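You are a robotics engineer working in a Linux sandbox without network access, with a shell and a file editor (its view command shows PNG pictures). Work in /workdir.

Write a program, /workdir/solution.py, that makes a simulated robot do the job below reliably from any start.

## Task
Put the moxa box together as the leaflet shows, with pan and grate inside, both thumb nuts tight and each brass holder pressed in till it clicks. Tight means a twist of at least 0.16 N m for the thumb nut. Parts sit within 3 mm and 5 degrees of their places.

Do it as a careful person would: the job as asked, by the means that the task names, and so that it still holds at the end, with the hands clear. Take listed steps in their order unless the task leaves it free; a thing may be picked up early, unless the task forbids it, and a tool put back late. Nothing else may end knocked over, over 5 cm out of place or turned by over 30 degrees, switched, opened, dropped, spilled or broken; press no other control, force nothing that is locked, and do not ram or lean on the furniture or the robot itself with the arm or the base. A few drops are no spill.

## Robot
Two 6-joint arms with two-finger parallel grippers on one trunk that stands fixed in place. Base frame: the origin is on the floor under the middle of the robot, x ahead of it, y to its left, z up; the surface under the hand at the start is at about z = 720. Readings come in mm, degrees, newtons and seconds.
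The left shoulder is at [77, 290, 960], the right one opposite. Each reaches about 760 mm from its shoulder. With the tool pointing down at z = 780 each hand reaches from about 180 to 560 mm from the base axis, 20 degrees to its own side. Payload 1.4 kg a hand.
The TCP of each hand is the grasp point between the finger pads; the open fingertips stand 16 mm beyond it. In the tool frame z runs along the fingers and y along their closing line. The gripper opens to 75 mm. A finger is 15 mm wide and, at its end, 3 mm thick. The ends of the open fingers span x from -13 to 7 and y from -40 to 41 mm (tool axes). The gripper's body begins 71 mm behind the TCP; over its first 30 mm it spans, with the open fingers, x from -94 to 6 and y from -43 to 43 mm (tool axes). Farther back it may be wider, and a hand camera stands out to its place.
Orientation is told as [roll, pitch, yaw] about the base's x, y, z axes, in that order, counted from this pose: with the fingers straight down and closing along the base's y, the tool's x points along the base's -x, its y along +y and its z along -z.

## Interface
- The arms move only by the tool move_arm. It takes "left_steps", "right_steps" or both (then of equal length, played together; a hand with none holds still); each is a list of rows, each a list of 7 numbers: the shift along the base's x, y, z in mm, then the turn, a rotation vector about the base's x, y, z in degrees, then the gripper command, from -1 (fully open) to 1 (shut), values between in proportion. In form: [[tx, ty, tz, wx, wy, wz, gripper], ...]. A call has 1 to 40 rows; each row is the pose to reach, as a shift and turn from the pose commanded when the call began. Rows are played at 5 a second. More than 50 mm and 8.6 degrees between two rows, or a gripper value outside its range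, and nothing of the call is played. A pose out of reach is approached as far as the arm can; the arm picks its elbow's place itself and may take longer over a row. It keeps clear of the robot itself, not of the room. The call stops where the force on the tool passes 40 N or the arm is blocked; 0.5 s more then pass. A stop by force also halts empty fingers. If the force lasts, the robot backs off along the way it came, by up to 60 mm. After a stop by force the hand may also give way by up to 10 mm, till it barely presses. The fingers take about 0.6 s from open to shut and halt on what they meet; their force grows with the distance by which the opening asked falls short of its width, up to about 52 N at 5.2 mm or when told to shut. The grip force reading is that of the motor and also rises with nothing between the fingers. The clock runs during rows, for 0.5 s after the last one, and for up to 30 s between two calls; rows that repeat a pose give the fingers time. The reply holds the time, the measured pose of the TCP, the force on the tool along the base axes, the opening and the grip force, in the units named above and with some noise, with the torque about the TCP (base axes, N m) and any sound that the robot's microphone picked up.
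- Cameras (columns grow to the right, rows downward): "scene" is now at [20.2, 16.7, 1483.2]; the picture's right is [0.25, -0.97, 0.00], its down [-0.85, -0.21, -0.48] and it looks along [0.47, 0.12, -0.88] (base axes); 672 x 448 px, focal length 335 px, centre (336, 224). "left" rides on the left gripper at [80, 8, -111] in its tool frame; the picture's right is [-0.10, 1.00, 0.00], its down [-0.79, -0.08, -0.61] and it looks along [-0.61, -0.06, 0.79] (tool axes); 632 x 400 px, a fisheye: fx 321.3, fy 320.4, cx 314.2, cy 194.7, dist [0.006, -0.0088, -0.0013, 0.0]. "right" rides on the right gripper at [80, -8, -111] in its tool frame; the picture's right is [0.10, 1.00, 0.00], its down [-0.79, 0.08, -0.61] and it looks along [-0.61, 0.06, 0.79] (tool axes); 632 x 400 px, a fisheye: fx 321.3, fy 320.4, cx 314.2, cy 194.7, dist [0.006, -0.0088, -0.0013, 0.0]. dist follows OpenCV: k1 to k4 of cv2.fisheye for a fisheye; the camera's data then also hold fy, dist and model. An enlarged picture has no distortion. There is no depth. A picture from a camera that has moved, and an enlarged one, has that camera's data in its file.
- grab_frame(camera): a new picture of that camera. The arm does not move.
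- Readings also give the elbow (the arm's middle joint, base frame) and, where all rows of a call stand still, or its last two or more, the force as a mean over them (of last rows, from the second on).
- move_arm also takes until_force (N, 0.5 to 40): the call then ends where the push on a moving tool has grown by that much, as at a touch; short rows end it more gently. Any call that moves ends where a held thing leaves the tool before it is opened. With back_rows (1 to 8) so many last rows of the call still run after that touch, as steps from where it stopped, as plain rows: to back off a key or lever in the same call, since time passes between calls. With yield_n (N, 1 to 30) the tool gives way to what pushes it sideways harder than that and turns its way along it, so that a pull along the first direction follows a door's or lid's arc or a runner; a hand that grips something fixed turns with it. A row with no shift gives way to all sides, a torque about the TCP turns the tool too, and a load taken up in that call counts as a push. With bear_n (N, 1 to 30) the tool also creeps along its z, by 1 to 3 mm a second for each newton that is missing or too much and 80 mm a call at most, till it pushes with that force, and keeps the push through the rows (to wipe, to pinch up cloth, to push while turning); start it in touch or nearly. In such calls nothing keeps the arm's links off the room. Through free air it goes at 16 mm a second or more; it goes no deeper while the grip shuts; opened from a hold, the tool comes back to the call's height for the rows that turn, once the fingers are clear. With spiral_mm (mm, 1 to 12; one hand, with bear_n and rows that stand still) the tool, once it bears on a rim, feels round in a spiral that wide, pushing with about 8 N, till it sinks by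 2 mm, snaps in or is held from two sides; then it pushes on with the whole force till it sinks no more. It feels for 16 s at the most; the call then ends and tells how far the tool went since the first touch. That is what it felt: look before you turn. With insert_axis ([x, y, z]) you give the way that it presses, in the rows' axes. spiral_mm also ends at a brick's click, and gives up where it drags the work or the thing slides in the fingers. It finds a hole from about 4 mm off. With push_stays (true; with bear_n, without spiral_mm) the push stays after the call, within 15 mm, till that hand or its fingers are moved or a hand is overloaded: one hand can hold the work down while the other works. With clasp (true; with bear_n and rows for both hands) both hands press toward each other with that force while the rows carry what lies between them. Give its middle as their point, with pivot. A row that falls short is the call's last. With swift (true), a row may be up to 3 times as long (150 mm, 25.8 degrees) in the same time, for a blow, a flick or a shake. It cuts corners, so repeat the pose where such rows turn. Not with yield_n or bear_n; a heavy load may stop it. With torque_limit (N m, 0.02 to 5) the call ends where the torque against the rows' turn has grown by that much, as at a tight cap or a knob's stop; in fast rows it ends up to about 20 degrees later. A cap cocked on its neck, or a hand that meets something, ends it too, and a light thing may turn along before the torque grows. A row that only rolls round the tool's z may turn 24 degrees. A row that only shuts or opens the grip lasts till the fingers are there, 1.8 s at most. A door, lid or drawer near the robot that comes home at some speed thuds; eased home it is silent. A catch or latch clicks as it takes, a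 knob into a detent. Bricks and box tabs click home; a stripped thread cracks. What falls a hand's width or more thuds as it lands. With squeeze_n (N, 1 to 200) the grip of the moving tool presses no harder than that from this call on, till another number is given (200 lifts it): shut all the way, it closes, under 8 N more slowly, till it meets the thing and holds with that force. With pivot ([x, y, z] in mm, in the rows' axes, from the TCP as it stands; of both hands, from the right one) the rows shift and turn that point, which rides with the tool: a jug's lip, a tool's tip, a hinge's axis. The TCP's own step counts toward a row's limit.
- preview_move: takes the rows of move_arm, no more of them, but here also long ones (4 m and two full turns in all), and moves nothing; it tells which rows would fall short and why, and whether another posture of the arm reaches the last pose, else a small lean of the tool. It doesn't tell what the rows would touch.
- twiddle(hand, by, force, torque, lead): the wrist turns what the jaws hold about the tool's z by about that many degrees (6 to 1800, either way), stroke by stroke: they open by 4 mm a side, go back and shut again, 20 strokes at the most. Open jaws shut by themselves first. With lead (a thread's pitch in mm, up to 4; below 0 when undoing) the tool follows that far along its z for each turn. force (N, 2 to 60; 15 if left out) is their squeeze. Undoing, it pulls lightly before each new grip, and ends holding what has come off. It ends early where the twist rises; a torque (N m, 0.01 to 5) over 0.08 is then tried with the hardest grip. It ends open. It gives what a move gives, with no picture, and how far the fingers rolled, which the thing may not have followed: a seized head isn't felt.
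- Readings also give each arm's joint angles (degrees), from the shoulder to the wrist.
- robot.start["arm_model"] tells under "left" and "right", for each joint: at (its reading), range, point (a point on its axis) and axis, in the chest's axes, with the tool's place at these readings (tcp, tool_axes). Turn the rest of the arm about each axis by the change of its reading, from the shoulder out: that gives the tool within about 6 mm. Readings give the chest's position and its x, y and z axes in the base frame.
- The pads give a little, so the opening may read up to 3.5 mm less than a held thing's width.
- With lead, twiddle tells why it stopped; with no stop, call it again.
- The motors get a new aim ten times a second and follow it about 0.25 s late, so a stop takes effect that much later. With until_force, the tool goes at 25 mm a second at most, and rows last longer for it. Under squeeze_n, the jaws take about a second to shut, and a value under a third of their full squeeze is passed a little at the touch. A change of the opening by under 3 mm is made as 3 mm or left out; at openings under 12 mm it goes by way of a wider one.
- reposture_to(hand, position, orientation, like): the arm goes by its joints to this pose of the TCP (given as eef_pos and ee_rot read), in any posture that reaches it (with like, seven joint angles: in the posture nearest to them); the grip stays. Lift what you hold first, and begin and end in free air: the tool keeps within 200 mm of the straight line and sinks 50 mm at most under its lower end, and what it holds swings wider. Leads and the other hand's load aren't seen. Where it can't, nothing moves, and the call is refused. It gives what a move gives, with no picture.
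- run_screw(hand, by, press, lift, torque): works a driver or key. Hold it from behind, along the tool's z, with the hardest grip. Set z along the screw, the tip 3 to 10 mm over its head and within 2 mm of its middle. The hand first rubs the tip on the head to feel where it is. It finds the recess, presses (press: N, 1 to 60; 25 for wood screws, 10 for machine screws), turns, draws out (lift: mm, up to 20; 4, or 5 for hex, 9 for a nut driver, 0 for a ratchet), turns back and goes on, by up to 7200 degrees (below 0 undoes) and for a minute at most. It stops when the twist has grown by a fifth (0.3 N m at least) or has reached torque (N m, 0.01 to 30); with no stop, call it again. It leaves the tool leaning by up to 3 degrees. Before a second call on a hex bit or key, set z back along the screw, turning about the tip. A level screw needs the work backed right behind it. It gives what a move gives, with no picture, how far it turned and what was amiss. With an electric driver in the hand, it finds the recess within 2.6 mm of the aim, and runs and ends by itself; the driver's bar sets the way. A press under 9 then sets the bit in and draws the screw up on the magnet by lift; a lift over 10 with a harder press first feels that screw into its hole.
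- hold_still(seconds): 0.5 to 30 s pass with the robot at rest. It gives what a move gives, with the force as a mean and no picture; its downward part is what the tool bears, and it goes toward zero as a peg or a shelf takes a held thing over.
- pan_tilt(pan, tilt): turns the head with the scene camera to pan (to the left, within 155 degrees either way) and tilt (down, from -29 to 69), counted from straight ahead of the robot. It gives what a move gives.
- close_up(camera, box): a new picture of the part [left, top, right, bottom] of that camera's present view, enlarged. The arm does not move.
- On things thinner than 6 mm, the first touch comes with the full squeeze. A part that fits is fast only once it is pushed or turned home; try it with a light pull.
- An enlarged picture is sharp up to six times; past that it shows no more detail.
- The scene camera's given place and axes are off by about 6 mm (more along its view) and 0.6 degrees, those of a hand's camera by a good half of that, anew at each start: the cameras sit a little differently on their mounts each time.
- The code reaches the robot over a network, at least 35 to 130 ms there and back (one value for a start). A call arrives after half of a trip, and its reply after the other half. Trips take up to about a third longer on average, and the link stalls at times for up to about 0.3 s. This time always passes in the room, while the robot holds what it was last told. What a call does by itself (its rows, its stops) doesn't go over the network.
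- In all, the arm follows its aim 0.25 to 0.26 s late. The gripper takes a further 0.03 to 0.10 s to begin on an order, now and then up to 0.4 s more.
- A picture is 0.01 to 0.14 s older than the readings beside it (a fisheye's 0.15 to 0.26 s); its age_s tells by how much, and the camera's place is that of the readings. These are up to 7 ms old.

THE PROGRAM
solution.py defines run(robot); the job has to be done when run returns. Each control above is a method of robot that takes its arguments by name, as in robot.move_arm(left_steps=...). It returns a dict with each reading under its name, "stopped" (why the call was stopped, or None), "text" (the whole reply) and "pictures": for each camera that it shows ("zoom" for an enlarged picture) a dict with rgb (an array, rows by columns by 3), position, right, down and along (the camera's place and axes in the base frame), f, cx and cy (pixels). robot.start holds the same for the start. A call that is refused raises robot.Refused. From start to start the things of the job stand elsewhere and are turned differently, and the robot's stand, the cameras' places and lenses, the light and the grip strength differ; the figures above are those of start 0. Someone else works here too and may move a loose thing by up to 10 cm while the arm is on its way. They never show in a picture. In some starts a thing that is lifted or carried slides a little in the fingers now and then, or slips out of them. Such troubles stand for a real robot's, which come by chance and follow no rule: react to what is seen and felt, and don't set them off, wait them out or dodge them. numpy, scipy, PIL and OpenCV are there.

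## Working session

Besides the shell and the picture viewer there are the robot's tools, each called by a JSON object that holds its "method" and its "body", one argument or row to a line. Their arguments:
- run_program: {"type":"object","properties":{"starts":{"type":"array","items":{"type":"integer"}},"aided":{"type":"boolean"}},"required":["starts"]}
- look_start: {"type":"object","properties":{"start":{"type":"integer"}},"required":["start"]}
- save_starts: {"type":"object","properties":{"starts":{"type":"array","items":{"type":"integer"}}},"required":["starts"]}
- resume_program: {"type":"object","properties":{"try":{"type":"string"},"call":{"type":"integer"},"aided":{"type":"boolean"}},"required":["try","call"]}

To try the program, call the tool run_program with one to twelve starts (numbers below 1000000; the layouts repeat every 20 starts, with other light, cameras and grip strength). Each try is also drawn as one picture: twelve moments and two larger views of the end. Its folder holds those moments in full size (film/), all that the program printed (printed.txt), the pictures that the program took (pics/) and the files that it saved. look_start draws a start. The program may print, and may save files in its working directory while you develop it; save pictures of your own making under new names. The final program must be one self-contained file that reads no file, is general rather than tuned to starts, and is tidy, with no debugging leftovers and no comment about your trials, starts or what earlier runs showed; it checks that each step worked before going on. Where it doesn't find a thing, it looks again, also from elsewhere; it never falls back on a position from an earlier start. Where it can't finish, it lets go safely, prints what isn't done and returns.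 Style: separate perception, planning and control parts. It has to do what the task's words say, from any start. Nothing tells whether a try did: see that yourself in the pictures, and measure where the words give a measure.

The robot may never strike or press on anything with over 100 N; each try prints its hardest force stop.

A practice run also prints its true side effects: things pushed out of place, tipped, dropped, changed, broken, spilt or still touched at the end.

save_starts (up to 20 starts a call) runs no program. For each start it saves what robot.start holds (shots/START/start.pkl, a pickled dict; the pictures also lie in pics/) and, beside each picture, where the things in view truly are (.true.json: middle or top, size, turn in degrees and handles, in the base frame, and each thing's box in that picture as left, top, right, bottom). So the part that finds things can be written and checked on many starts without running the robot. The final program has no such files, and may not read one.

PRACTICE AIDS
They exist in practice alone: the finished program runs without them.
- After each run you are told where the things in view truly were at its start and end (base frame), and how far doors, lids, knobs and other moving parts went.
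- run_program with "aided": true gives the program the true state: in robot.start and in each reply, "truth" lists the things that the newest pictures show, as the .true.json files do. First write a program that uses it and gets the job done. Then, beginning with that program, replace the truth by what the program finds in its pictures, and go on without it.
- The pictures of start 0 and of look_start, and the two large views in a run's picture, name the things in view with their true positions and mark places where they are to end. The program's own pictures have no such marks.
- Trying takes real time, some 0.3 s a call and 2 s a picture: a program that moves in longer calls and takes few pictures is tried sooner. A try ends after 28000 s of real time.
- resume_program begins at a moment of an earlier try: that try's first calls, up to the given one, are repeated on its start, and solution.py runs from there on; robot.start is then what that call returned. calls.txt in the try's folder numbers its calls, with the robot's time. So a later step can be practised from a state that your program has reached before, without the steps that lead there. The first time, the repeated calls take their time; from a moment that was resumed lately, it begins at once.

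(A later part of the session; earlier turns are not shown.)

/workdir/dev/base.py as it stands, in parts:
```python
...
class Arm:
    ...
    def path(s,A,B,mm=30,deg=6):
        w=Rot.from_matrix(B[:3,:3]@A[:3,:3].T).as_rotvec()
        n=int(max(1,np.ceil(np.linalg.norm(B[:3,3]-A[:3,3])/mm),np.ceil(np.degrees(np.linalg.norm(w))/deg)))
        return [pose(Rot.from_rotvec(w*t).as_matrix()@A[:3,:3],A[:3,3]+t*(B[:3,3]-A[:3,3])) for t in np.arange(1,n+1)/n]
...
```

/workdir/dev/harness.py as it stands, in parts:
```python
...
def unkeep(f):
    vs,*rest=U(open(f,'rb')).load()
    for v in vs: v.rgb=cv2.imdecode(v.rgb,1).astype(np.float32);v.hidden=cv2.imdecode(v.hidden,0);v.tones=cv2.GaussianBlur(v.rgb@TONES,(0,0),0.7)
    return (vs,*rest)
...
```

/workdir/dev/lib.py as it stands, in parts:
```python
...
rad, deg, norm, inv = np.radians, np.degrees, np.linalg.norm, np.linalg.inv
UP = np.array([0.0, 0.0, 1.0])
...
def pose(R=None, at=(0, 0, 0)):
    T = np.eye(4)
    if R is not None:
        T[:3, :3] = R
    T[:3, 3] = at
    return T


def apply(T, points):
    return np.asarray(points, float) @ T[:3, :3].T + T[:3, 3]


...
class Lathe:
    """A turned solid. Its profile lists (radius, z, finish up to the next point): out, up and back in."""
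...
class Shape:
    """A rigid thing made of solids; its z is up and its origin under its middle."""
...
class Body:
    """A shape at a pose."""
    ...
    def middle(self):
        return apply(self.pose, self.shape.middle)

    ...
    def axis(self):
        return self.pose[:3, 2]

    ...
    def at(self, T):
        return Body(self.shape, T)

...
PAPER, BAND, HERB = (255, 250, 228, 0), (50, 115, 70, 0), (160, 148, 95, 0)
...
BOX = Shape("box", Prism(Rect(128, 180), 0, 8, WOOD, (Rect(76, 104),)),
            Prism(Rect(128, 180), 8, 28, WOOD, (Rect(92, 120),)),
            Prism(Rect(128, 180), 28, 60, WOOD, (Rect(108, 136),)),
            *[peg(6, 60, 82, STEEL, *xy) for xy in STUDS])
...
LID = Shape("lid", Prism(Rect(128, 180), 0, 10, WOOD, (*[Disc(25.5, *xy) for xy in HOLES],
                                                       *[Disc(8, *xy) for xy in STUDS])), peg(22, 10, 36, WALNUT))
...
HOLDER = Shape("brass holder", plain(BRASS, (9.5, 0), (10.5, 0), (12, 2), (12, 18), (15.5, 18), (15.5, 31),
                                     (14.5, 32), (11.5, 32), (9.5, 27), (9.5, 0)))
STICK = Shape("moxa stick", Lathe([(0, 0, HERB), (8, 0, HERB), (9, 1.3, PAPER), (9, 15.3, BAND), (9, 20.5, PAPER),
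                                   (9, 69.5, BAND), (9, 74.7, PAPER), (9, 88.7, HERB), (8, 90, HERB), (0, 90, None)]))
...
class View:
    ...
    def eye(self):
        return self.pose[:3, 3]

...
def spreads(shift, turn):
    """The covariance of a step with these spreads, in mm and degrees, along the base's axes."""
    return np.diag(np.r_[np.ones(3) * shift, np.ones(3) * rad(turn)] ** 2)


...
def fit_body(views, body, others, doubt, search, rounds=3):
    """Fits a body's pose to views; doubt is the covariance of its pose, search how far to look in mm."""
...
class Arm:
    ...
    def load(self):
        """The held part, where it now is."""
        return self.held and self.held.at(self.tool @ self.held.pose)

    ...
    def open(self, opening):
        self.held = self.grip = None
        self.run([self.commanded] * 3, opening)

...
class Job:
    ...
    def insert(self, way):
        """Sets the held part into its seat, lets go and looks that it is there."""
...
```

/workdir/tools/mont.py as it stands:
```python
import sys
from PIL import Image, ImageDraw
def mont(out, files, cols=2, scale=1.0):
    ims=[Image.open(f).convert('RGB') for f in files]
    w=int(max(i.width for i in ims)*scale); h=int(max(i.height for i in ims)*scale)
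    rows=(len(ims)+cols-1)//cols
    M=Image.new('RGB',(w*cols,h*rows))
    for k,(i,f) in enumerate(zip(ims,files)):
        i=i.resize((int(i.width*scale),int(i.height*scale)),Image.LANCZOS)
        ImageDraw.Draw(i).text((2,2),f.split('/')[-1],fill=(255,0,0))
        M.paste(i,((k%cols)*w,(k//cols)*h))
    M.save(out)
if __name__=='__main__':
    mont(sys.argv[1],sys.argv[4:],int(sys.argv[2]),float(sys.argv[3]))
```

```bash
cd /workdir && cat > dev/u17.py <<'EOF'
import sys,glob; sys.path.insert(0,'/workdir/dev')
import harness as H
from util import *
for run,off in (('025_start0',(-1.5,1.7)),('025_start1',(-2,1)),('025_start2',(-1.5,1.5))):
    fs=sorted(glob.glob(f'runs/{run}/fits/*_held.pkl'))
    for i,f in enumerate(fs):
        views,body,others,args,truth=H.unkeep(f)
        if body.shape not in (HOLDER,STICK) or body.middle[2]<800 or body.middle[0]<500: continue
        if i+1<len(fs) and int(fs[i+1].split('/')[-1][:4])-int(f.split('/')[-1][:4])<=1: first=views;continue
        fit=fit_body(views,body,others,*args);part=body.at(fit.pose);err=part.middle-truth[0]
        lid=[b for b in others if b.shape is LID][0]
        box=[b for b in others if b.shape is BOX][0]
        base=(lid.middle-box.middle)[:2]
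        foot=part.middle-part.axis*part.shape.height/2*np.sign(part.axis[2])
        out=f"{f.split('/')[-1][:4]} {body.shape.name[-6:]} {'L' if views[0].eye[1]>part.middle[1]-40 else 'R'} err{err.round(1)} t{deg(part.tilt):.1f}/{truth[1]} old{(err[:2]-(base-off)).round(1)}"
        for name,vs in (('zoom',views),('whole',first)):
            t=time.time();g=fit_body(vs,lid,[b for b in others if b is not lid]+[part],spreads([1.5,1.5,0.4],[0.1,0.1,0.4]),3.5)
            sh=apply(g.pose@inv(lid.pose),foot*[1,1,0]+UP*804)-(foot*[1,1,0]+UP*804)
            out+=f" | lid {name} {sh.round(1)} m{g.match:.2f} n{g.count:.0f} new{(err[:2]-(base+sh[:2]-off)).round(1)}"
        if body.shape is STICK:
            h=min((b for b in others if b.shape is HOLDER),key=lambda b:norm(b.middle-foot))
            g=fit_body(views,h,[b for b in others if b is not h]+[part],spreads([1.5,1.5,0.4],0.1),3.5)
            sh=(g.pose-h.pose)[:3,3];out+=f" | holder {sh.round(1)} m{g.match:.2f} n{g.count:.0f} new{(err[:2]-(base+sh[:2]-off)).round(1)}"
        print(out)
EOF
python3 dev/u17.py
```

```text
0353 holder L err[ 0.4 -1.1  0.7] t1.1/1 old[-0.5  0.7] | lid zoom [-0.   0.1 -0. ] m0.79 n306 new[-0.5  0.6] | lid whole [-0.4  0.1  0.1] m0.87 n211 new[-0.1  0.6]
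0383 holder L err[ 0.3 -1.   1. ] t0.8/0 old[-0.6  0.7] | lid zoom [-0.5  0.8  0.5] m0.63 n294 new[-0.1 -0.1] | lid whole [-0.1  0.4  0.2] m0.80 n241 new[-0.5  0.3]
0441 holder L err[-0.3 -1.1  0.9] t0.9/1 old[-1.2  0.6] | lid zoom [-0.6  0.5  0.4] m0.76 n295 new[-0.6  0.1] | lid whole [-0.6  0.4  0.2] m0.87 n166 new[-0.6  0.2]
0525 holder L err[ 0.3 -1.5  0.8] t2.2/2 old[-0.6  0.2] | lid zoom [ 0.2  0.3 -0.1] m0.79 n269 new[-0.8 -0.1] | lid whole [-0.1  0.2 -0.2] m0.83 n163 new[-0.5  0. ]
0557  stick L err[-0.5 -1.6  1. ] t1.9/1 old[-1.4  0.2] | lid zoom [-2.7  1.2  1.9] m0.67 n145 new[ 1.4 -1. ] | lid whole [-1.3  0.6  0.5] m0.89 n66 new[-0.1 -0.4] | holder [-0.1  0.2  0.4] m0.77 n74 new[-1.2 -0. ]
0588  stick L err[-1.  -1.6  1.6] t0.9/0 old[-1.9  0.2] | lid zoom [-0.2  0.2  0.7] m0.77 n153 new[-1.7 -0. ] | lid whole [-0.1  0.   0.1] m0.81 n105 new[-1.8  0.2] | holder [0.2 0.1 0.5] m0.80 n65 new[-2.1  0.1]
0616  stick L err[-0.1 -0.8  1. ] t2.4/2 old[-1.  1.] | lid zoom [-0.1  0.6 -0.1] m0.78 n104 new[-0.9  0.4] | lid whole [-0.1  0.6 -0.1] m0.78 n104 new[-0.9  0.4] | holder [0.3 0.5 0.2] m0.67 n39 new[-1.3  0.5]
0644  stick R err[ 0.3 -1.7  0.6] t2.1/1 old[-0.6  0.1] | lid zoom [-0.5  0.7  0.4] m0.83 n167 new[-0.1 -0.6] | lid whole [-0.3  0.4 -0.1] m0.90 n81 new[-0.3 -0.3] | holder [-0.5  0.6  0.6] m0.89 n71 new[-0.1 -0.6]
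0660  stick R err[-0.  -0.8 -0.5] t13.8/14 old[-0.9  1. ] | lid zoom [-0.9  1.2 -0.1] m0.85 n149 new[ 0.1 -0.2] | lid whole [-1.   1.1  0.2] m0.93 n69 new[ 0.1 -0.1] | holder [-0.9  1.   0.3] m0.88 n56 new[-0. -0.]
0350 holder R err[ 1.2 -1.2  0.3] t0.7/1 old[-0.5 -0.2] | lid zoom [-0.2 -0.   0.1] m0.83 n274 new[-0.3 -0.2] | lid whole [ 0.   0.1 -0.1] m0.88 n237 new[-0.5 -0.3]
0405 holder L err[ 1.1 -0.8  0.6] t0.8/1 old[-0.5  0.2] | lid zoom [-0.1  0.3  0.6] m0.87 n242 new[-0.4 -0.2] | lid whole [0.1 0.1 0. ] m0.84 n201 new[-0.7  0.1]
0460 holder R err[ 0.9 -1.4  0.5] t0.8/1 old[-0.7 -0.4] | lid zoom [ 0.4  0.2 -0.1] m0.85 n291 new[-1.1 -0.7] | lid whole [ 0.2  0.  -0. ] m0.78 n167 new[-0.9 -0.5]
0480 holder R err[-0.  -1.5  0.5] t0.3/0 old[-1.7 -0.5] | lid zoom [-0.5  0.3  0.4] m0.89 n289 new[-1.2 -0.8] | lid whole [-0.3  0.4  0.2] m0.86 n176 new[-1.3 -0.9]
0517 holder R err[ 1.5 -0.6  0.5] t0.8/1 old[-0.1  0.4] | lid zoom [-0.5 -0.3  0.1] m0.84 n217 new[0.4 0.6] | lid whole [-0.2  0.1 -0. ] m0.89 n136 new[0.1 0.3]
0547  stick L err[ 0.3 -0.3  1.8] t1.7/1 old[-1.3  0.7] | lid zoom [-2.9  1.3  2.3] m0.67 n144 new[ 1.5 -0.6] | lid whole [-1.4  0.5  0.6] m0.80 n73 new[0.1 0.2] | holder [ 0.3 -0.1  0. ] m0.76 n66 new[-1.6  0.7]
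0574  stick L err[ 0.5 -0.7  1.8] t1.7/1 old[-1.1  0.2] | lid zoom [-0.1  0.3  0.6] m0.75 n148 new[-1. -0.] | lid whole [-0.2  0.1  0. ] m0.80 n95 new[-1.   0.1] | holder [0.3 0.2 0.3] m0.78 n69 new[-1.5  0.1]
0602  stick L err[-0.5 -0.2  0.8] t3.9/2 old[-2.1  0.8] | lid zoom [-0.3  0.5 -0. ] m0.76 n100 new[-1.7  0.4] | lid whole [-0.3  0.5 -0. ] m0.76 n100 new[-1.7  0.4] | holder [-0.2  0.4  0.3] m0.74 n29 new[-1.9  0.4]
0630  stick R err[ 0.8 -1.5  1.2] t1.6/1 old[-0.9 -0.5] | lid zoom [-0.2  0.  -0.1] m0.90 n87 new[-0.7 -0.6] | lid whole [-0.2  0.  -0.1] m0.90 n87 new[-0.7 -0.6] | holder [0.  0.3 0.4] m0.85 n41 new[-0.9 -0.8]
0414 holder L err[ 0.8 -1.1  0.6] t1.1/1 old[-0.5  0. ] | lid zoom [-0.3 -0.1  0. ] m0.79 n287 new[-0.3  0.2] | lid whole [-0.6 -0.1  0.2] m0.85 n202 new[0.1 0.1]
0578 holder R err[ 1.3 -0.9  0.8] t1.8/2 old[-0.1  0.2] | lid zoom [-0.  -0.2  0.3] m0.71 n291 new[-0.1  0.4] | lid whole [-0.  -0.   0.1] m0.85 n220 new[-0.1  0.2]
0610 holder L err[ 1.  -0.1  0.9] t0.4/1 old[-0.4  1. ] | lid zoom [-0.5  0.7  0.8] m0.83 n308 new[0.1 0.3] | lid whole [-0.4  0.6  0.4] m0.91 n178 new[0.  0.4]
0656 holder L err[ 1.2 -1.3  0.1] t0.7/1 old[-0.2 -0.2] | lid zoom [-0.3  0.4  0. ] m0.78 n286 new[ 0.1 -0.6] | lid whole [-0.5  0.3 -0.1] m0.86 n154 new[ 0.2 -0.5]
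0684  stick L err[ 0.  -0.4  1.7] t0.2/0 old[-1.4  0.7] | lid zoom [-2.8  0.9  2.1] m0.64 n161 new[ 1.5 -0.2] | lid whole [-2.   0.2  0.8] m0.78 n80 new[0.6 0.5] | holder [-0.6  0.   0.5] m0.80 n65 new[-0.8  0.7]
0712  stick L err[ 0.8 -0.2  2.2] t0.7/0 old[-0.6  0.9] | lid zoom [-0.1  0.1  0.7] m0.76 n154 new[-0.6  0.8] | lid whole [-0.1  0.   0. ] m0.81 n101 new[-0.5  0.9] | holder [0.3 0.1 0.6] m0.79 n65 new[-0.9  0.8]
0739  stick L err[-0.1 -0.2  1.1] t1.6/1 old[-1.5  0.9] | lid zoom [-0.3  0.9  0.3] m0.70 n176 new[-1.2 -0. ] | lid whole [-0.4  0.7 -0.2] m0.77 n115 new[-1.1  0.3] | holder [-0.3  1.   0.4] m0.84 n72 new[-1.2 -0. ]
0764  stick L err[-0.6 -0.1  1.4] t3.1/2 old[-1.9  1. ] | lid zoom [-2.1  0.4 -0. ] m0.71 n71 new[0.1 0.6] | lid whole [-2.1  0.4 -0. ] m0.71 n71 new[0.1 0.6] | holder [-0.3  0.2  0.2] m0.70 n23 new[-1.6  0.8]
```

```bash
cd /workdir && ls runs/025_start0/ov | grep -E "^06(37|44|70)" && python3 tools/mont.py v/a.png 3 1 runs/025_start0/ov/0637* runs/025_start0/ov/0644* runs/025_start0/ov/0670*
```

```text
0637_61_find.jpg
0644_63_held.jpg
0670_66_seated.jpg
```

View /workdir/v/a.png

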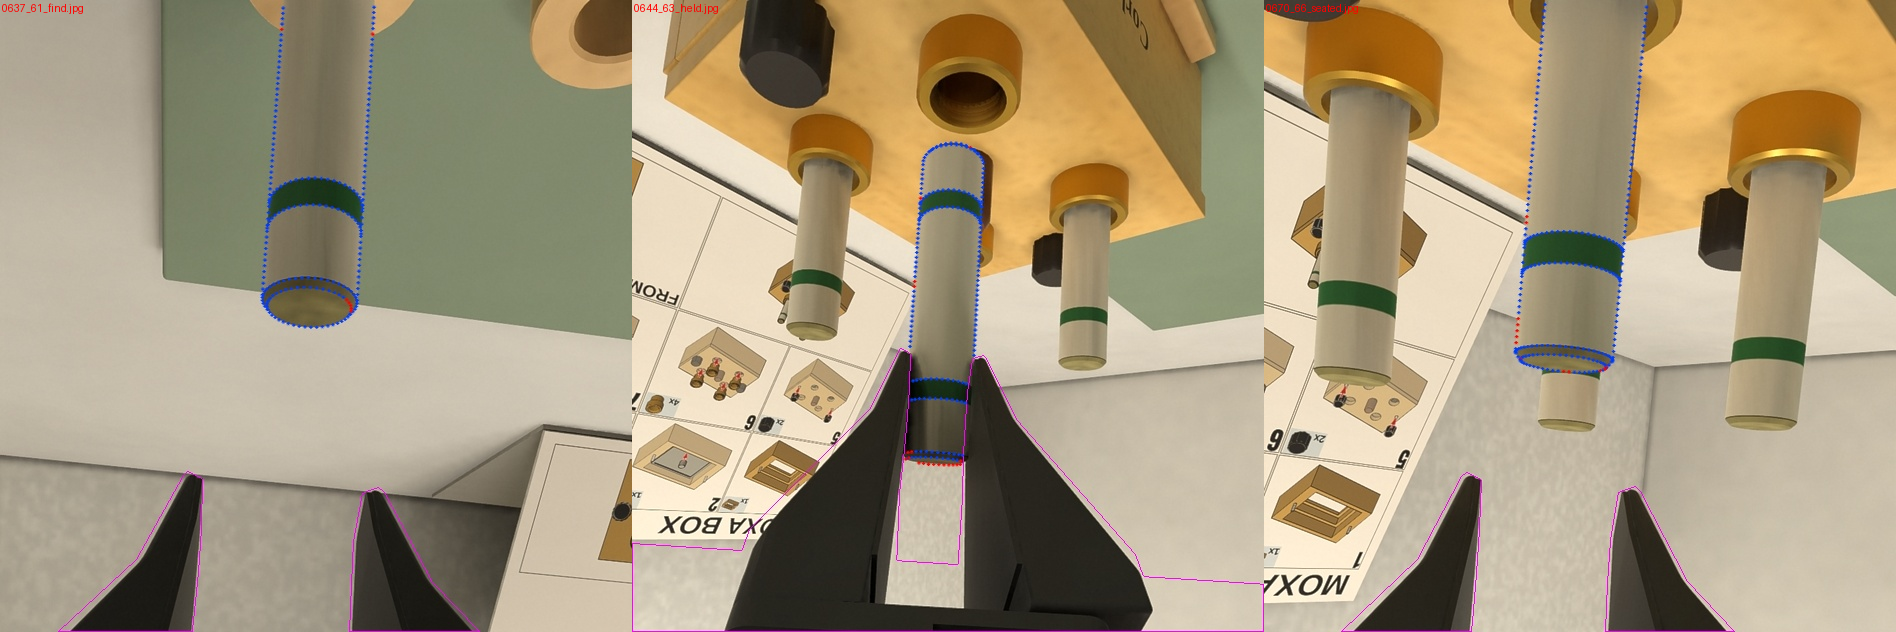

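```bash
cd /workdir && cat > dev/u18.py <<'EOF'
import sys,glob; sys.path.insert(0,'/workdir/dev')
import harness as H
from util import *
from lib import PAPER,BAND,HERB
data={k:[] for k in ('find','held','seated')}
for run in ('025_start0','025_start1','025_start2','024_start16'):
    for f in sorted(glob.glob(f'runs/{run}/fits/*.pkl')):
        if int(f.split('/')[-1][:4])<490: continue
        d=H.unkeep(f)
        if d[1].shape is STICK and d[4] and d[4][1]<5: data[f[:-4].split('_')[-1]].append(d)
def stick(r,rb,lo=15.3,hi=20.5,c=1.3,rc=8):
    return Shape("moxa stick", Lathe([(0,0,HERB),(rc,0,HERB),(r,c,PAPER),(r,lo-.01,BAND),(rb,lo,BAND),(rb,hi,BAND),(r,hi+.01,PAPER),(r,90-hi-.01,BAND),(rb,90-hi,BAND),(rb,90-lo,BAND),(r,90-lo+.01,PAPER),(r,90-c,HERB),(rc,90,HERB),(0,90,None)])) if rb!=r else \
      Shape("moxa stick", Lathe([(0,0,HERB),(rc,0,HERB),(r,c,PAPER),(r,lo,BAND),(r,hi,PAPER),(r,90-hi,BAND),(r,90-lo,PAPER),(r,90-c,HERB),(rc,90,HERB),(0,90,None)]))
for p in eval(sys.argv[1]):
    S=stick(*p);out=str(p)
    for k,ds in data.items():
        E=[]
        for views,body,others,args,truth in ds:
            b=Body(S,body.pose);fit=fit_body(views,b,others,*args);b=b.at(fit.pose)
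            E.append(np.r_[b.middle-truth[0],deg(b.tilt if b.tilt<1.5 else np.pi-b.tilt)-truth[1],fit.match])
        out+=f' | {k} {np.mean(E,0)} sd {np.std(E,0)[:4]}'
    print(out,flush=True)
EOF
python3 dev/u18.py "[(9,9),(9.1,9.1),(9.2,9.2),(9,9.15),(9.1,9.1,15,20.5),(9.1,9.1,15.3,20.5,1.5),(9.1,9.1,15.3,20.5,1.0),(9.1,9.1,15.3,20.5,1.3,7.7)]"
```

```text
(9, 9) | find [-0.62  0.51  1.2   0.45  0.81] sd [0.27 0.46 0.28 0.21] | held [ 0.25 -0.81  1.28  0.62  0.82] sd [1.08 0.55 0.55 0.83] | seated [-0.   -0.63  0.92  0.41  0.83] sd [0.69 0.84 0.36 0.29]
(9.1, 9.1) | find [0.01 0.01 0.54 0.26 0.81] sd [0.22 0.49 0.26 0.1 ] | held [ 0.84 -0.89  0.99  0.41  0.82] sd [1.08 0.5  0.48 0.73] | seated [ 0.9  -0.77  0.24  0.45  0.83] sd [0.68 0.62 0.26 0.37]
(9.2, 9.2) | find [ 0.65 -0.48 -0.13  0.1   0.81] sd [0.25 0.63 0.34 0.07] | held [ 1.35 -0.98  0.75  0.28  0.81] sd [1.13 0.52 0.48 0.7 ] | seated [ 1.79 -0.9  -0.43  0.53  0.82] sd [0.69 0.53 0.28 0.38]
(9, 9.15) | find [-0.37  0.31  1.01  0.43  0.83] sd [0.22 0.46 0.26 0.19] | held [ 0.58 -0.88  1.14  0.49  0.84] sd [1.   0.5  0.51 0.75] | seated [ 0.39 -0.69  0.74  0.35  0.84] sd [0.73 0.74 0.33 0.24]
(9.1, 9.1, 15, 20.5) | find [-0.12  0.11  0.67  0.38  0.8 ] sd [0.25 0.47 0.25 0.15] | held [ 0.82 -0.89  1.01  0.5   0.8 ] sd [1.06 0.49 0.5  0.81] | seated [ 0.69 -0.74  0.33  0.45  0.82] sd [0.7  0.66 0.27 0.34]
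(9.1, 9.1, 15.3, 20.5, 1.5) | find [-0.1   0.09  0.6   0.31  0.82] sd [0.3  0.44 0.26 0.16] | held [ 0.71 -0.86  1.05  0.41  0.82] sd [1.11 0.51 0.48 0.69] | seated [ 0.65 -0.73  0.27  0.82  0.85] sd [0.68 0.68 0.27 0.35]
(9.1, 9.1, 15.3, 20.5, 1.0) | find [ 0.2  -0.13  0.4   0.48  0.79] sd [0.16 0.56 0.27 0.23] | held [ 0.91 -0.92  0.97  0.51  0.82] sd [1.15 0.5  0.53 0.83] | seated [ 1.32 -0.87  0.14  0.43  0.8 ] sd [0.78 0.6  0.26 0.27]
(9.1, 9.1, 15.3, 20.5, 1.3, 7.7) | find [-0.15  0.17  0.9   0.49  0.81] sd [0.16 0.48 0.25 0.08] | held [ 0.94 -0.93  0.93  0.26  0.82] sd [0.98 0.5  0.48 0.74] | seated [ 0.92 -0.76  0.55  0.37  0.82] sd [0.66 0.6  0.29 0.23]
```

```bash
cd /workdir && grep -E "survey|still" runs/025_start2/printed.txt | cut -c1-220 | head -50; sed -n '/^\[521/,/^\[567/p' runs/025_start2/printed.txt | cut -c1-170; sed -n '/^\[130/,/^\[145/p' runs/025_start1/printed.txt | cut -c1-170; python3 -c "
import pickle;s=pickle.load(open('shots/0/start.pkl','rb'))
for j in s['arm_model']['left']['joints'] if 'joints' in s['arm_model']['left'] else s['arm_model']['left']: print(j)"; cat src/40_survey.py
```

```text
[35 t12] survey 13 ['lder[336.  48.]t1:0.64', 'lder[311. 129.]t1:0.60', ' nut[318. 212.]t36:0.61']
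[64 t45] survey 13 ['lder[337.  47.]t1:0.62', 'lder[311. 130.]t1:0.58', ' nut[318. 212.]t36:0.61']
[96 t88] survey 12 ['lder[336.  47.]t1:0.63', 'lder[311. 130.]t1:0.59', ' nut[318. 212.]t36:0.60']
[130 t136] survey 11 ['lder[336.  47.]t1:0.64', 'lder[311. 130.]t1:0.60', ' nut[318. 212.]t36:0.62']
[161 t188] survey 10 ['lder[336.  47.]t1:0.63', 'lder[311. 130.]t1:0.60', ' nut[318. 212.]t36:0.61']
[268 t492] survey 9 ['lder[336.  47.]t1:0.62', 'lder[311. 130.]t1:0.59', ' nut[318. 212.]t35:0.60']
[314 t588] survey 9 ['lder[336.  47.]t1:0.63', 'lder[311. 130.]t0:0.57']
[404 t868] survey 8 ['lder[336.  48.]t1:0.63', 'lder[311. 130.]t1:0.59']
[435 t919] survey 7 ['lder[336.  48.]t1:0.63', 'lder[311. 130.]t1:0.59']
[464 t965] survey 7 ['lder[336.  47.]t1:0.62', 'lder[311. 130.]t1:0.59']
[492 t1007] survey 7 ['lder[336.  48.]t1:0.63', 'lder[311. 130.]t1:0.58']
[521 t1051] survey 7 ['lder[336.  47.]t1:0.64', 'lder[311. 130.]t1:0.59']
[551 t1108] survey 7 ['lder[401.  20.]t1:0.65', 'lder[336.  47.]t1:0.64', 'lder[311. 130.]t1:0.60']
[598 t1196] survey 6 ['lder[336.  48.]t1:0.63']
[630 t1256] survey 5 ['lder[336.  47.]t1:0.63']
[674 t1338] survey 4 []
[702 t1387] survey 3 []
[729 t1437] survey 2 []
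[754 t1480] survey 1 []
[777 t1527] still True moxa stick [605. 163. 836.] 0.9
[777 t1527] still True moxa stick [604. 243. 836.] 0.92
[777 t1527] still True moxa stick [538. 243. 836.] 0.89
[777 t1527] still True moxa stick [539. 163. 836.] 0.88
[521 t1051] survey 7 ['lder[336.  47.]t1:0.64', 'lder[311. 130.]t1:0.59']
[521 t1051] PLAN r holder [ 323. -237.] t81 g0.5 pick az-42 ln-34 c0.1+1.0 -> board az30 ln41 c0.5+0.4 bend102
[523 t1069] pose True rest [-0.   0.3 -0.1] [-0.12 -0.14  0.04]
[524 t1069] find brass holder OK m0.81 n104 moved [ 0. -0. -0.] [ 0.   0.  -0.1] err[-0.9 -0.5  0.3] tilt 81.6/81 yaw -133.7/17.0
[527 t1079] settle [-0.2  0.6  1. ] [-0.2 -0.3  0.1] lag [ 0.2  0.3 -0.1 -0.1  0.1  0.2]
[532 t1091] pose True rest [-0.4  0.1 -0.2] [-0.07  0.08  0.13]
[532 t1091] held brass holder OK m0.64 n78 moved [ 2.9  2.3 -3.2] [-3.   5.6  4.4] err[ 3.5  3.3 -2.5] tilt 14.6/8 yaw -71.6/37.0
[533 t1091] held brass holder OK m0.58 n184 moved [-1.1 -0.6  0.5] [ 0.1  0.1 -0. ] err[ 2.4  2.7 -2. ] tilt 14.7/8 yaw -71.6/37.0
[535 t1097] settle [-0.3  0.3 -0.3] [-0.2  0.5  0.1] lag [ 0.1  0.3  0.1 -0.2 -0.2 -0.1]
[537 t1100] lower short -3.9 [-1.3 -0.5]
[551 t1108] survey 7 ['lder[401.  20.]t1:0.65', 'lder[336.  47.]t1:0.64', 'lder[311. 130.]t1:0.60']
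[553 t1116] pose True rest [-1.   0.6  0.3] [-0.06  0.09  0.01]
[555 t1119] pose True rest [-0.5 -0.1  0.1] [ 0.02 -0.08 -0.02]
[557 t1122] pose True rest [ 0.2 -0.6  0.2] [-0.02  0.13  0.06]
[559 t1124] pose True rest [0.1 0.1 0.2] [ 0.12  0.27 -0.09]
[562 t1132] pose True rest [-0.2 -0.  -0. ] [-0.   -0.01 -0.19]
[564 t1135] pose True rest [-0.2  0.1  0.4] [-0.   -0.1   0.05]
[566 t1138] pose True rest [ 1.3 -0.4 -0.2] [ 0.09 -0.12  0.08]
[567 t1142] PLAN l holder [311. 130.] t1 g0.4 pick az-102 ln45 c0.4+0.4 -> seat az60 ln45 c0.5+1.0 bend39
[130 t166] survey 10 []
[130 t166] PLAN r mb nut [298. 262.] t2 g1.0 pick az54 ln51 c0.0+1.0 -> seat az30 ln50 c0.0+0.4 bend63
[132 t175] pose True rest [ 0.   0.1 -0.2] [ 0.06 -0.15  0.34]
[133 t175] find thumb nut OK m0.81 n64 moved [ 0.2  0.4 -0.2] [-0.1 -0.2 -0. ] err[ 4.7 -0.4 -1.6] tilt 0.3/0 yaw -89.8/-103.0
[133 t175] MISHAP the thumb nut lies otherwise than it seemed
[144 t186] still False thumb nut [304. 262. 727.] 0.23
[145 t186] survey 10 []
at
range
point
axis
slides
tcp
tool_axes


# ======================================================================================
# Perception: finding the board and the loose parts
# ======================================================================================

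TABLE_HEIGHT = 720.0
WORK_AREA = np.array([[-275.0, -600], [290, 560]])      # corners on the table, from the board's middle
CELL = 2.5


def balanced(rgb, seen):
    """Colours with the light's cast taken out; walls and table are nearly grey."""
    shown = rgb[seen]
    bright = shown[(shown.min(1) > np.percentile(shown.min(1), 60)) & (shown.max(1) < 252)]
    return rgb / np.median(bright / bright[:, 1:2], axis=0) if len(bright) > 100 else rgb


def find_board(view):
    """The rough pose of the green work board, or None."""
    r, g, b = np.moveaxis(balanced(cv2.blur(view.rgb, (3, 3)), view.hidden == 0), -1, 0)
    green = (g - (r + b) / 2 > 0.06 * g) & (g > r) & (g > 45) & (view.hidden == 0)
    green = cv2.morphologyEx(green.astype(np.uint8), cv2.MORPH_OPEN, np.ones((3, 3)))
    count, labels, stats, _ = cv2.connectedComponentsWithStats(green)
    large = [k for k in range(1, count) if stats[k, cv2.CC_STAT_AREA] > 400]
    if not large:
        return None
    points = view.on_level(np.argwhere(np.isin(labels, large))[:, ::-1], TABLE_HEIGHT + 14)
    middle, size, angle = cv2.minAreaRect(points[:, :2].astype(np.float32))
    if abs(min(size) - 320) > 40 or abs(max(size) - 860) > 70:
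        return None
    return pose(rot_z(wrap(rad(angle if size[0] < size[1] else angle + 90), np.pi)), (*middle, TABLE_HEIGHT))


class Chart:
    """What pictures from one eye show of the work area, laid out flat."""

    def __init__(self, views, scene):
        xs, ys = (np.arange(a, b, CELL) for a, b in WORK_AREA.T)
        self.points = apply(scene.pose, np.stack(np.broadcast_arrays(xs[None], ys[:, None], 16.0), -1))
        self.eye, self.yaw = views[0].eye, heading(scene.pose[:, 0])
        rgb, self.seen = np.zeros(self.points.shape, np.float32), np.zeros(self.points.shape[:2], bool)
        for view in views:
            pixels = view.project(self.points)
            shown = view.shows(pixels, 1)
            rgb[shown] = view.sample(cv2.blur(view.rgb, (2, 2)), pixels + 0.5)[shown]
            self.seen |= shown
        self.rgb = balanced(rgb, self.seen).astype(np.float32) if self.seen.any() else rgb

    def cue(self, shape):
        """From 0 to 1, how much each cell has the colour that marks a shape."""
        r, g, b = np.moveaxis(self.rgb + 6, -1, 0)
        bright, warm = self.rgb.max(2) + 6, (r - b) / r
        around = cv2.morphologyEx(bright, cv2.MORPH_CLOSE, np.ones((21, 21)))
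        cue = {PAN: lambda: np.minimum((0.3 - warm) * 8, (0.09 - (2 * g - r - b) / (2 * g)) * 25),
               GRATE: lambda: (0.6 - bright / np.median(bright[self.seen])) * 5,
               LID: lambda: (warm - 0.2) * 8,
               NUT: lambda: np.minimum((0.7 - bright / around) * 4, (0.45 - warm) * 6),
               HOLDER: lambda: (warm - 0.5) * 4,
               STICK: lambda: ((g - r) / g - 0.2) * 6}[shape]()
        return np.clip(cue, 0, 1) * self.seen

    def peaks(self, score, least, apart):
        """The cells, best first, that beat all others within so many mm."""
        size = int(2 * apart / CELL) | 1
        cells = np.argwhere((score > least) & (score >= cv2.dilate(score, np.ones((size, size)))))
        return sorted(map(tuple, cells), key=lambda cell: -score[cell])

    def spots(self, shape):
        """Where small parts of a shape may be, best first; each with no known heading."""
        blur = {STICK: 3, NUT: 8, HOLDER: 11}[shape] / CELL
        score = cv2.GaussianBlur(self.cue(shape).astype(np.float32), (0, 0), blur)
        return [(self.points[cell], None) for cell in self.peaks(score, 0.3 if shape is NUT else 0.15, 12)]

    def rectangles(self, shape):
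        """Where a plate may be, and its heading, best first."""
        tones = self.rgb @ TONES
        dx, dy = (cv2.Sobel(tones, cv2.CV_32F, *order) / 4 for order in ((1, 0), (0, 1)))
        xx, xy, yy = ((a * b).sum(2) for a, b in ((dx, dx), (dx, dy), (dy, dy)))
        inner = cv2.erode(self.seen.astype(np.uint8), np.ones((3, 3)))
        half, cue = shape.solids[0].outline.half / CELL, self.cue(shape).astype(np.float32)
        grid = np.stack(np.meshgrid(*[np.arange(-50, 51)] * 2), -1)
        yaws, scores = rad(np.arange(0, 180, 6)), []
        for yaw in yaws:
            local, score = grid @ rot_z(yaw)[:2, :2], 1.0
            for k, (c, s) in enumerate(rot_z(yaw)[:2, :2].T):
                square = np.sqrt(np.maximum(c * c * xx + 2 * c * s * xy + s * s * yy, 0))
                steps = np.clip((square - 0.7 * np.sqrt(xx + yy)) / 4, 0, 1).astype(np.float32) * inner
                steps = cv2.dilate(steps, np.ones((3, 3)))
                for sign in (-1, 1):
                    side = (abs(local[..., k] - sign * half[k]) < 0.8) & (abs(local[..., 1 - k]) < half[1 - k])
                    score = score * (0.1 + cv2.filter2D(steps, -1, side / side.sum()))
            inside = np.all(abs(local) < half, axis=-1)
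            scores.append(np.abs(score) ** 0.25 * (0.3 + 0.7 * cv2.filter2D(cue, -1, inside / inside.sum())))
        best, turn = np.max(scores, 0), np.argmax(scores, 0)
        return [(self.points[cell], self.yaw + yaws[turn[cell]]) for cell in self.peaks(best, 0.3, 25)]


def postures(shape, yaw):
    """The ways in which a part may have come to rest."""
    if shape in PLATES:
        return [rot_z(yaw)]
    tilts = {NUT: {0: 1, 45: 8, 90: 12}, HOLDER: {0: 1, 180: 1, 81: 14}, STICK: {90: 24}}[shape]
    return [rot_z(2 * np.pi * k / n) @ rot_y(rad(tilt)) for tilt, n in tilts.items() for k in range(n)]


def rested(scene, body, *but):
    """The body let down on what is under it; a plate may tip over an edge."""
    if body.shape not in PLATES:
        under = scene.heights(body.middle + raised(Disc(8).rim(9)[0], 0), *but).max()
        return body.at(shifted(body.pose, UP * (under - body.skin[:, 2].min())))
    half = body.shape.solids[0].outline.half - 3
    local = raised(np.array(list(itertools.product(*np.linspace(-half, half, 13).T))), 0)
    under = scene.heights(apply(body.pose, local), *but)
    plane = linprog([0, 0, 1], -np.c_[local[:, :2], np.ones(len(local))], -under, bounds=(None, None)).x
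    R = body.pose[:3, :3] @ rot_between(UP, unit(np.r_[-plane[:2], 1]))
    return body.at(pose(R, (*body.pose[:2, 3], plane[2])))


def levelled(body):
    """A plate laid flat, with its heading kept; other parts stay as they are."""
    return body.at(pose(rot_z(heading(body.pose[:, 0])), body.pose[:3, 3])) if body.shape in PLATES else body


def mark_of(shape):
    """The point in a shape that its colour marks."""
    return UP * {STICK: 18}.get(shape, shape.solids[0].high / 2 if shape in PLATES else shape.height / 2)


def guesses(scene, shape, eye, point, yaw, *but):
    """The resting poses of a part whose mark lies on the ray from the eye through a point."""
    mark, ray, found = mark_of(shape), unit(point - eye), []
    first_hit = eye[2] + ray[2] * min(cast(scene.bodies(*but), eye, ray[None])[0][0], norm(point - eye) + 50)
    for R, level in itertools.product(postures(shape, yaw), {round(first_hit), TABLE_HEIGHT, TABLE_HEIGHT + 14}):
        level -= (shape.skin @ R[2] - mark @ R[2]).min()
        for _ in range(2):
            at = eye + ray * (level - eye[2]) / ray[2]
            body = rested(scene, Body(shape, pose(R, at - R @ mark)), *but)
            level = apply(body.pose, mark)[2]
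        steady = not 0.5 < body.tilt < 1 or np.ptp(scene.heights(body.middle + raised(Disc(40).rim(9)[0], 0), *but)) > 5
        if abs(level - at[2]) < 3 and steady and not any(np.allclose(body.pose, b.pose, atol=0.2) for b in found):
            found.append(body)
    return [body for body in found if shape in PLATES or scene.has_room(body, *but)]


def resting_doubt(body, shift):
    """The covariance of the pose of a part that was seen to rest somewhere."""
    if body.shape in PLATES:
        return spreads([shift, shift, 0.3], [0.3 + (body.tilt > 0.03)] * 2 + [4])
    standing = abs(body.axis[2]) > 0.995
    return spreads([shift, shift, 0.3 if standing else 0.8], 0.5 if standing else [4, 4, 12])


def merit(fit):
    """How well a fit shows a part; most parts stand upright."""
    return fit.match * min(1, fit.count / 36) + 0.06 * (fit.pose[2, 2] > 0.995)


def identify(scene, views, bodies, *but):
    """The guess that fits the views best, with its match."""
    others = scene.bodies(*but)

    def tried(body, search, rounds):
        fit = fit_body(views, body, others, resting_doubt(body, 0.7 * search), search, rounds)
        return merit(fit), body.at(fit.pose)

    rough = sorted((tried(body, 9, 2) for body in bodies), key=lambda pair: -pair[0])
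    return max((tried(rested(scene, levelled(body), *but), 3, 2) for _, body in rough[:4]), key=lambda pair: pair[0])


def in_stands(scene, camera, whole):
    """Notes the sticks that stand in their stands."""
    for stand in scene.stands:
        stick = Body(STICK, stand.pose)
        if scene.missing(STICK) and all(body.distance(stick.middle) > 3 for body in scene.loose):
            fit = fit_body([camera.zoom(whole, stick.skin, 6)], stick, scene.bodies(), spreads([1, 1, 0.5], 2), 4)
            if fit.match > 0.4 and fit.count > 15:
                scene.note(stick.at(fit.pose), fit.match)


def sightings(scene, camera, whole, chart, shape):
    """What may be a part of this shape, with its match, in the order of promise."""
    marks = chart.rectangles(shape) if shape in PLATES else chart.spots(shape)
    for point, yaw in sorted(marks, key=lambda mark: on_wood(scene, chart.eye, mark[0])):
        bodies = [] if explained(scene, shape, chart.eye, point) else guesses(scene, shape, chart.eye, point, yaw)
        if bodies:
            view = camera.zoom(whole, np.vstack([body.skin for body in bodies]), 3 if whole.fisheye else 6)
            match, body = identify(scene, [view], bodies)
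            yield match * (0.55 if on_wood(scene, chart.eye, point) else 1), body


def search(scene, camera, whole, views):
    """Looks in the views for all parts whose place isn't known, and notes those that it finds."""
    in_stands(scene, camera, whole)
    wanted = [shape for shape in (LID, GRATE, PAN, HOLDER, NUT, STICK) if scene.missing(shape)]
    chart = Chart(views, scene) if wanted else None
    for shape in wanted:
        doubtful = []
        for match, body in sightings(scene, camera, whole, chart, shape):
            if match < SURE or not scene.note(body, match):
                doubtful.append((match, body))
            if not scene.missing(shape) or len(doubtful) > 5:
                break
        for match, body in sorted(doubtful, key=lambda pair: -pair[0]):
            if match > 0.3:
                scene.note(body, match)


def known_round(scene, eye, point, diameter):
    """The finishes and shapes of the known things that the eye should see round a point."""
    bodies = scene.bodies()
    _, looks, index = cast(bodies, eye, unit(point + raised(Disc(diameter).rim(9)[0], 0) - eye))
    return looks, [bodies[k].shape for k in index if k >= 0]


def explained(scene, shape, eye, point):
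    """Whether a thing that is known already accounts for what shows at a point."""
    looks, shapes = known_round(scene, eye, point, 8)
    return (np.sum(looks[:, :3].max(1) < 120) if shape is NUT else shapes.count(shape)) > len(looks) / 2


def on_wood(scene, eye, point):
    """Whether wood is known to be at a point; its colour and its holes can pass for small parts."""
    looks, shapes = known_round(scene, eye, point, 30)
    return sum(shape in (BOX, LID) for shape in shapes) > len(looks) / 2


def still_there(scene, views, body, least):
    """Whether the views bear a body out, or don't show its place."""
    fit = fit_body(views, body, scene.bodies(body), spreads(1, 1.5), 3, 2)
    return fit.match > least or fit.count < 8


def survey(scene, head):
    """Brings the list of loose parts up to date with the head's camera."""
    whole = head.frame()
    corners = apply(scene.pose, list(itertools.product(*WORK_AREA.T, [0])))
    views = head.tiles(whole, corners)
    scene.loose = {body: match for body, match in scene.loose.items()
                   if match > SURE and still_there(scene, views, body, 0.25 if match == CONFIRMED else 0.4)}
    search(scene, head, whole, views)
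```

```bash
cd /workdir && python3 -c "
import pickle;s=pickle.load(open('shots/0/start.pkl','rb'))
print(s['arm_model']['left']['range'],s['arm_model']['left']['at'])"; cat tools/ed.py; cat dev/u14.py dev/u16.py; cat src/10_geometry.py | sed -n 1,140p
```

```text
[[-148.0, 173.0], [-88.0, 118.0], [0.0, 0.0], [2.0, 175.0], [-88.0, 88.0], [2.0, 178.0], [-118.0, 118.0]] [29.53, 12.96, 0.0, 92.08, 74.99, 89.75, 29.46]
def sub(f,*pairs):
    f='/workdir/'+f;s=open(f).read()
    for a,b in zip(pairs[::2],pairs[1::2]):
        assert s.count(a)==1,(f,a,s.count(a));s=s.replace(a,b)
    open(f,'w').write(s)
def cut(f,start,end,new):
    f='/workdir/'+f;s=open(f).read();assert s.count(start)==1,(start,s.count(start));a=s.index(start);b=s.index(end,a+1) if end else len(s)
    open(f,'w').write(s[:a]+new+s[b:])
from fake import *
class PArm:
    def __init__(s,side): s.side=side;s.linkage=Linkage(side);s.model=Calibration(s.linkage,np.eye(4));s.held=None;s.setbacks=[]
SH={'pan':PAN,'grate':GRATE,'lid':LID,'nut':NUT,'holder':HOLDER,'stick':STICK}
def truth_scene(n,rng):
    th={}
    for c in ('scene','left','right'):
        for t in json.load(open(f'shots/{n}/pics/000_{c}.true.json'))['things']: th[(t['name'],*t['centre'])]=t
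    th=list(th.values());y0=[t for t in th if 'board' in t['name']][0]['centre'][1];sc=Scene(pose(at=(488,y0,720)))
    for t in th:
        s=SH.get(t['name'].split()[-1])
        if not s: continue
        R=rot_z(rad(t['yaw']+90)) if s in PLATES else rot_z(np.pi if s is NUT else rng.uniform(0,6.28))@rot_y(rad(t['tilt']))
        b=Body(s,pose(R,np.array(t['centre'])-R@s.middle));sc.loose[b if s is STICK else rested(sc,b)]=1.
    return sc
def show(w):
    f=lambda T:f"az{deg(heading(-T[:3,0]+T[:3,2]*T[2,0]*0)):.0f} ln{deg(angle_between(T[:3,2],-UP))*np.sign(-T[2,0]):.0f}"
    return f"{w.arm.side[0]} {w.part.shape.name[-6:]} {w.part.middle[:2].round()} t{deg(w.part.tilt):.0f} g{w.grip.cost:.1f} pick {f(w.pick.tool)} c{w.pick.cost:.1f}+{w.pick.crowding:.1f} -> {'seat' if w.seat else 'board'} {f(w.drop.tool)} c{w.drop.cost:.1f}+{w.drop.crowding:.1f} bend{deg(w.arm.linkage.solve(w.drop.tool)[2]-Linkage.KINK):.0f}"
if __name__=='__main__':
  arms=[PArm('left'),PArm('right')]
  for n in sys.argv[1:]:
    sc=truth_scene(n,np.random.default_rng(int(n)));print('start',n,sc.pose[1,3],len(sc.loose))
    for seat in sc.seats:
        for k in range(5):
            t=time.time();w=next_transfer(sc,arms,seat)
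            if not w: print('  NONE',seat.shape.name);break
            print(f'  {time.time()-t:.1f}s',show(w));sc.loose.pop(w.part)
            if w.seat is seat: break
            b=w.part.at(w.drop.tool@w.grip.hold)
            if not w.seat and b.shape.round:
                R=rot_z(heading(b.axis))@rot_y(0 if b.tilt<.6 else rad(81) if b.tilt<2.2 else np.pi);b=rested(sc,b.at(pose(R,b.middle-R@b.shape.middle)))
            sc.loose[b]=1.
        seat.part=sc.goal(seat)
from u14 import *
arms=[PArm('left'),PArm('right')]
def pickable(sc,p):
    opts=[(g.cost+s.cost,s) for a in arms for g in grips(p.shape) for s in pick_stops(sc,a,g,p).values()]
    return cheapest(opts,lambda s:s.crowding)[0]
rng=np.random.default_rng(0)
for shape,tilt in ((NUT,90),(HOLDER,81),(STICK,90)):
  for where in ('edge','box','any'):
    res=[]
    while len(res)<16:
        y0=rng.choice([50,150,200]);sc=Scene(pose(at=(488,y0,720)));yaw=rng.uniform(0,6.28)
        if where!='any' and rng.random()<.7: yaw=np.pi/2*rng.choice([-1,1])+rng.normal()*.25
        R=rot_z(yaw)@rot_y(rad(tilt));y=y0+rng.uniform(-200,200)
        b=Body(shape,pose(R,-R@shape.middle))
        if where=='edge': at=(328-b.skin[:,0].max()-.5,y,760)
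        elif where=='box': at=(568-74.5-b.skin[:,0].max()-.5,y0+rng.uniform(-70,70),760)
        else: at=(rng.uniform(260,640),y0+rng.uniform(-400,300),760)
        b=rested(sc,b.at(shifted(b.pose,at)))
        if not sc.has_room(b) or b.middle[2]>755 or min(o.distance(b.skin).min() for o in sc.fixtures)<-1: continue
        sc.loose[b]=1;c=pickable(sc,b);res.append(c)
        if c==np.inf: print('   no',shape.name,where,y0,b.middle.round(),round(deg(wrap(yaw))))
    print(shape.name,where,np.round(res,1),flush=True)

# ======================================================================================
# Geometry
# ======================================================================================

rad, deg, norm, inv = np.radians, np.degrees, np.linalg.norm, np.linalg.inv
UP = np.array([0.0, 0.0, 1.0])


def unit(v):
    return v / np.maximum(norm(v, axis=-1, keepdims=True), 1e-9)


def rot_x(a):
    c, s = np.cos(a), np.sin(a)
    return np.array([[1, 0, 0], [0, c, -s], [0, s, c]])


def rot_y(a):
    c, s = np.cos(a), np.sin(a)
    return np.array([[c, 0, s], [0, 1, 0], [-s, 0, c]])


def rot_z(a):
    c, s = np.cos(a), np.sin(a)
    return np.array([[c, -s, 0], [s, c, 0], [0, 0, 1]])


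def rot_of(vector):
    return cv2.Rodrigues(np.asarray(vector, float))[0]


def rot_vector(R):
    return Rotation.from_matrix(R).as_rotvec()


def rot_between(a, b):
    """The smallest rotation that takes the direction a to the direction b."""
    axis = np.cross(a, b)
    return rot_of(unit(axis) * np.arctan2(norm(axis), a @ b))


def angle_between(a, b):
    return np.arctan2(norm(np.cross(a, b)), a @ b)


def wrap(angle, period=2 * np.pi):
    return (angle + period / 2) % period - period / 2


def pose(R=None, at=(0, 0, 0)):
    T = np.eye(4)
    if R is not None:
        T[:3, :3] = R
    T[:3, 3] = at
    return T


def apply(T, points):
    return np.asarray(points, float) @ T[:3, :3].T + T[:3, 3]


def shifted(T, by):
    return pose(T[:3, :3], T[:3, 3] + by)


def turned(T, R, about):
    """The pose T turned by R about a point."""
    return pose(R @ T[:3, :3], about + R @ (T[:3, 3] - about))


def moved(T, step, about):
    """The pose T after a step: a shift, and a rotation vector about a point."""
    return shifted(turned(T, rot_of(step[3:]), about), step[:3])


def step_between(A, B, about):
    """The step about a point that takes the pose A to the pose B."""
    D = B @ inv(A)
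    return np.r_[apply(D, about) - about, rot_vector(D[:3, :3])]


def between(A, B, t):
    return moved(A, t * step_between(A, B, A[:3, 3]), A[:3, 3])


def heading(v):
    return np.arctan2(v[1], v[0])


def spread(length, spacing, least=1):
    """Fractions that lie evenly along a length."""
    n = max(least, int(length / spacing))
    return (np.arange(n) + 0.5) / n


def line(a, b, spacing):
    """Points along a straight edge, and its direction at each."""
    t = spread(norm(b - a), spacing)[:, None]
    return a + t * (b - a), np.tile(unit(b - a), (len(t), 1))


def stacked(groups):
    """Joins tuples of arrays, column by column."""
    return [np.concatenate(column) for column in zip(*groups)]


class Rect:
    """A rectangular outline in a plane."""

    def __init__(self, size_x, size_y, x=0.0, y=0.0):
        self.half = np.array([size_x, size_y]) / 2
        self.centre = np.array([x, y], float)
        self.reach = norm(self.half)

    def distance(self, xy):
        d = np.abs(xy - self.centre) - self.half
        return norm(np.maximum(d, 0), axis=-1) + np.minimum(d.max(-1), 0)

    def normal(self, xy):
        p = xy - self.centre
        return np.sign(p) * np.eye(2)[(np.abs(p) - self.half).argmax(-1)]

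    def span(self, origin, rays):
        """Where rays enter and leave the outline."""
        a = (self.centre - self.half - origin) / rays
        b = (self.centre + self.half - origin) / rays
        return np.minimum(a, b).max(-1), np.maximum(a, b).min(-1)

    def uprights(self, eye):
        """Where a solid with this outline shows upright edges."""
        return self.centre + self.half * np.array([[1, 1], [-1, 1], [-1, -1], [1, -1]])

    def rim(self, spacing):
        """Points along the outline, and its direction at each."""
        corners = self.uprights(None)
        return stacked(line(a, b, spacing) for a, b in zip(corners, np.roll(corners, -1, 0)))


class Disc:
```

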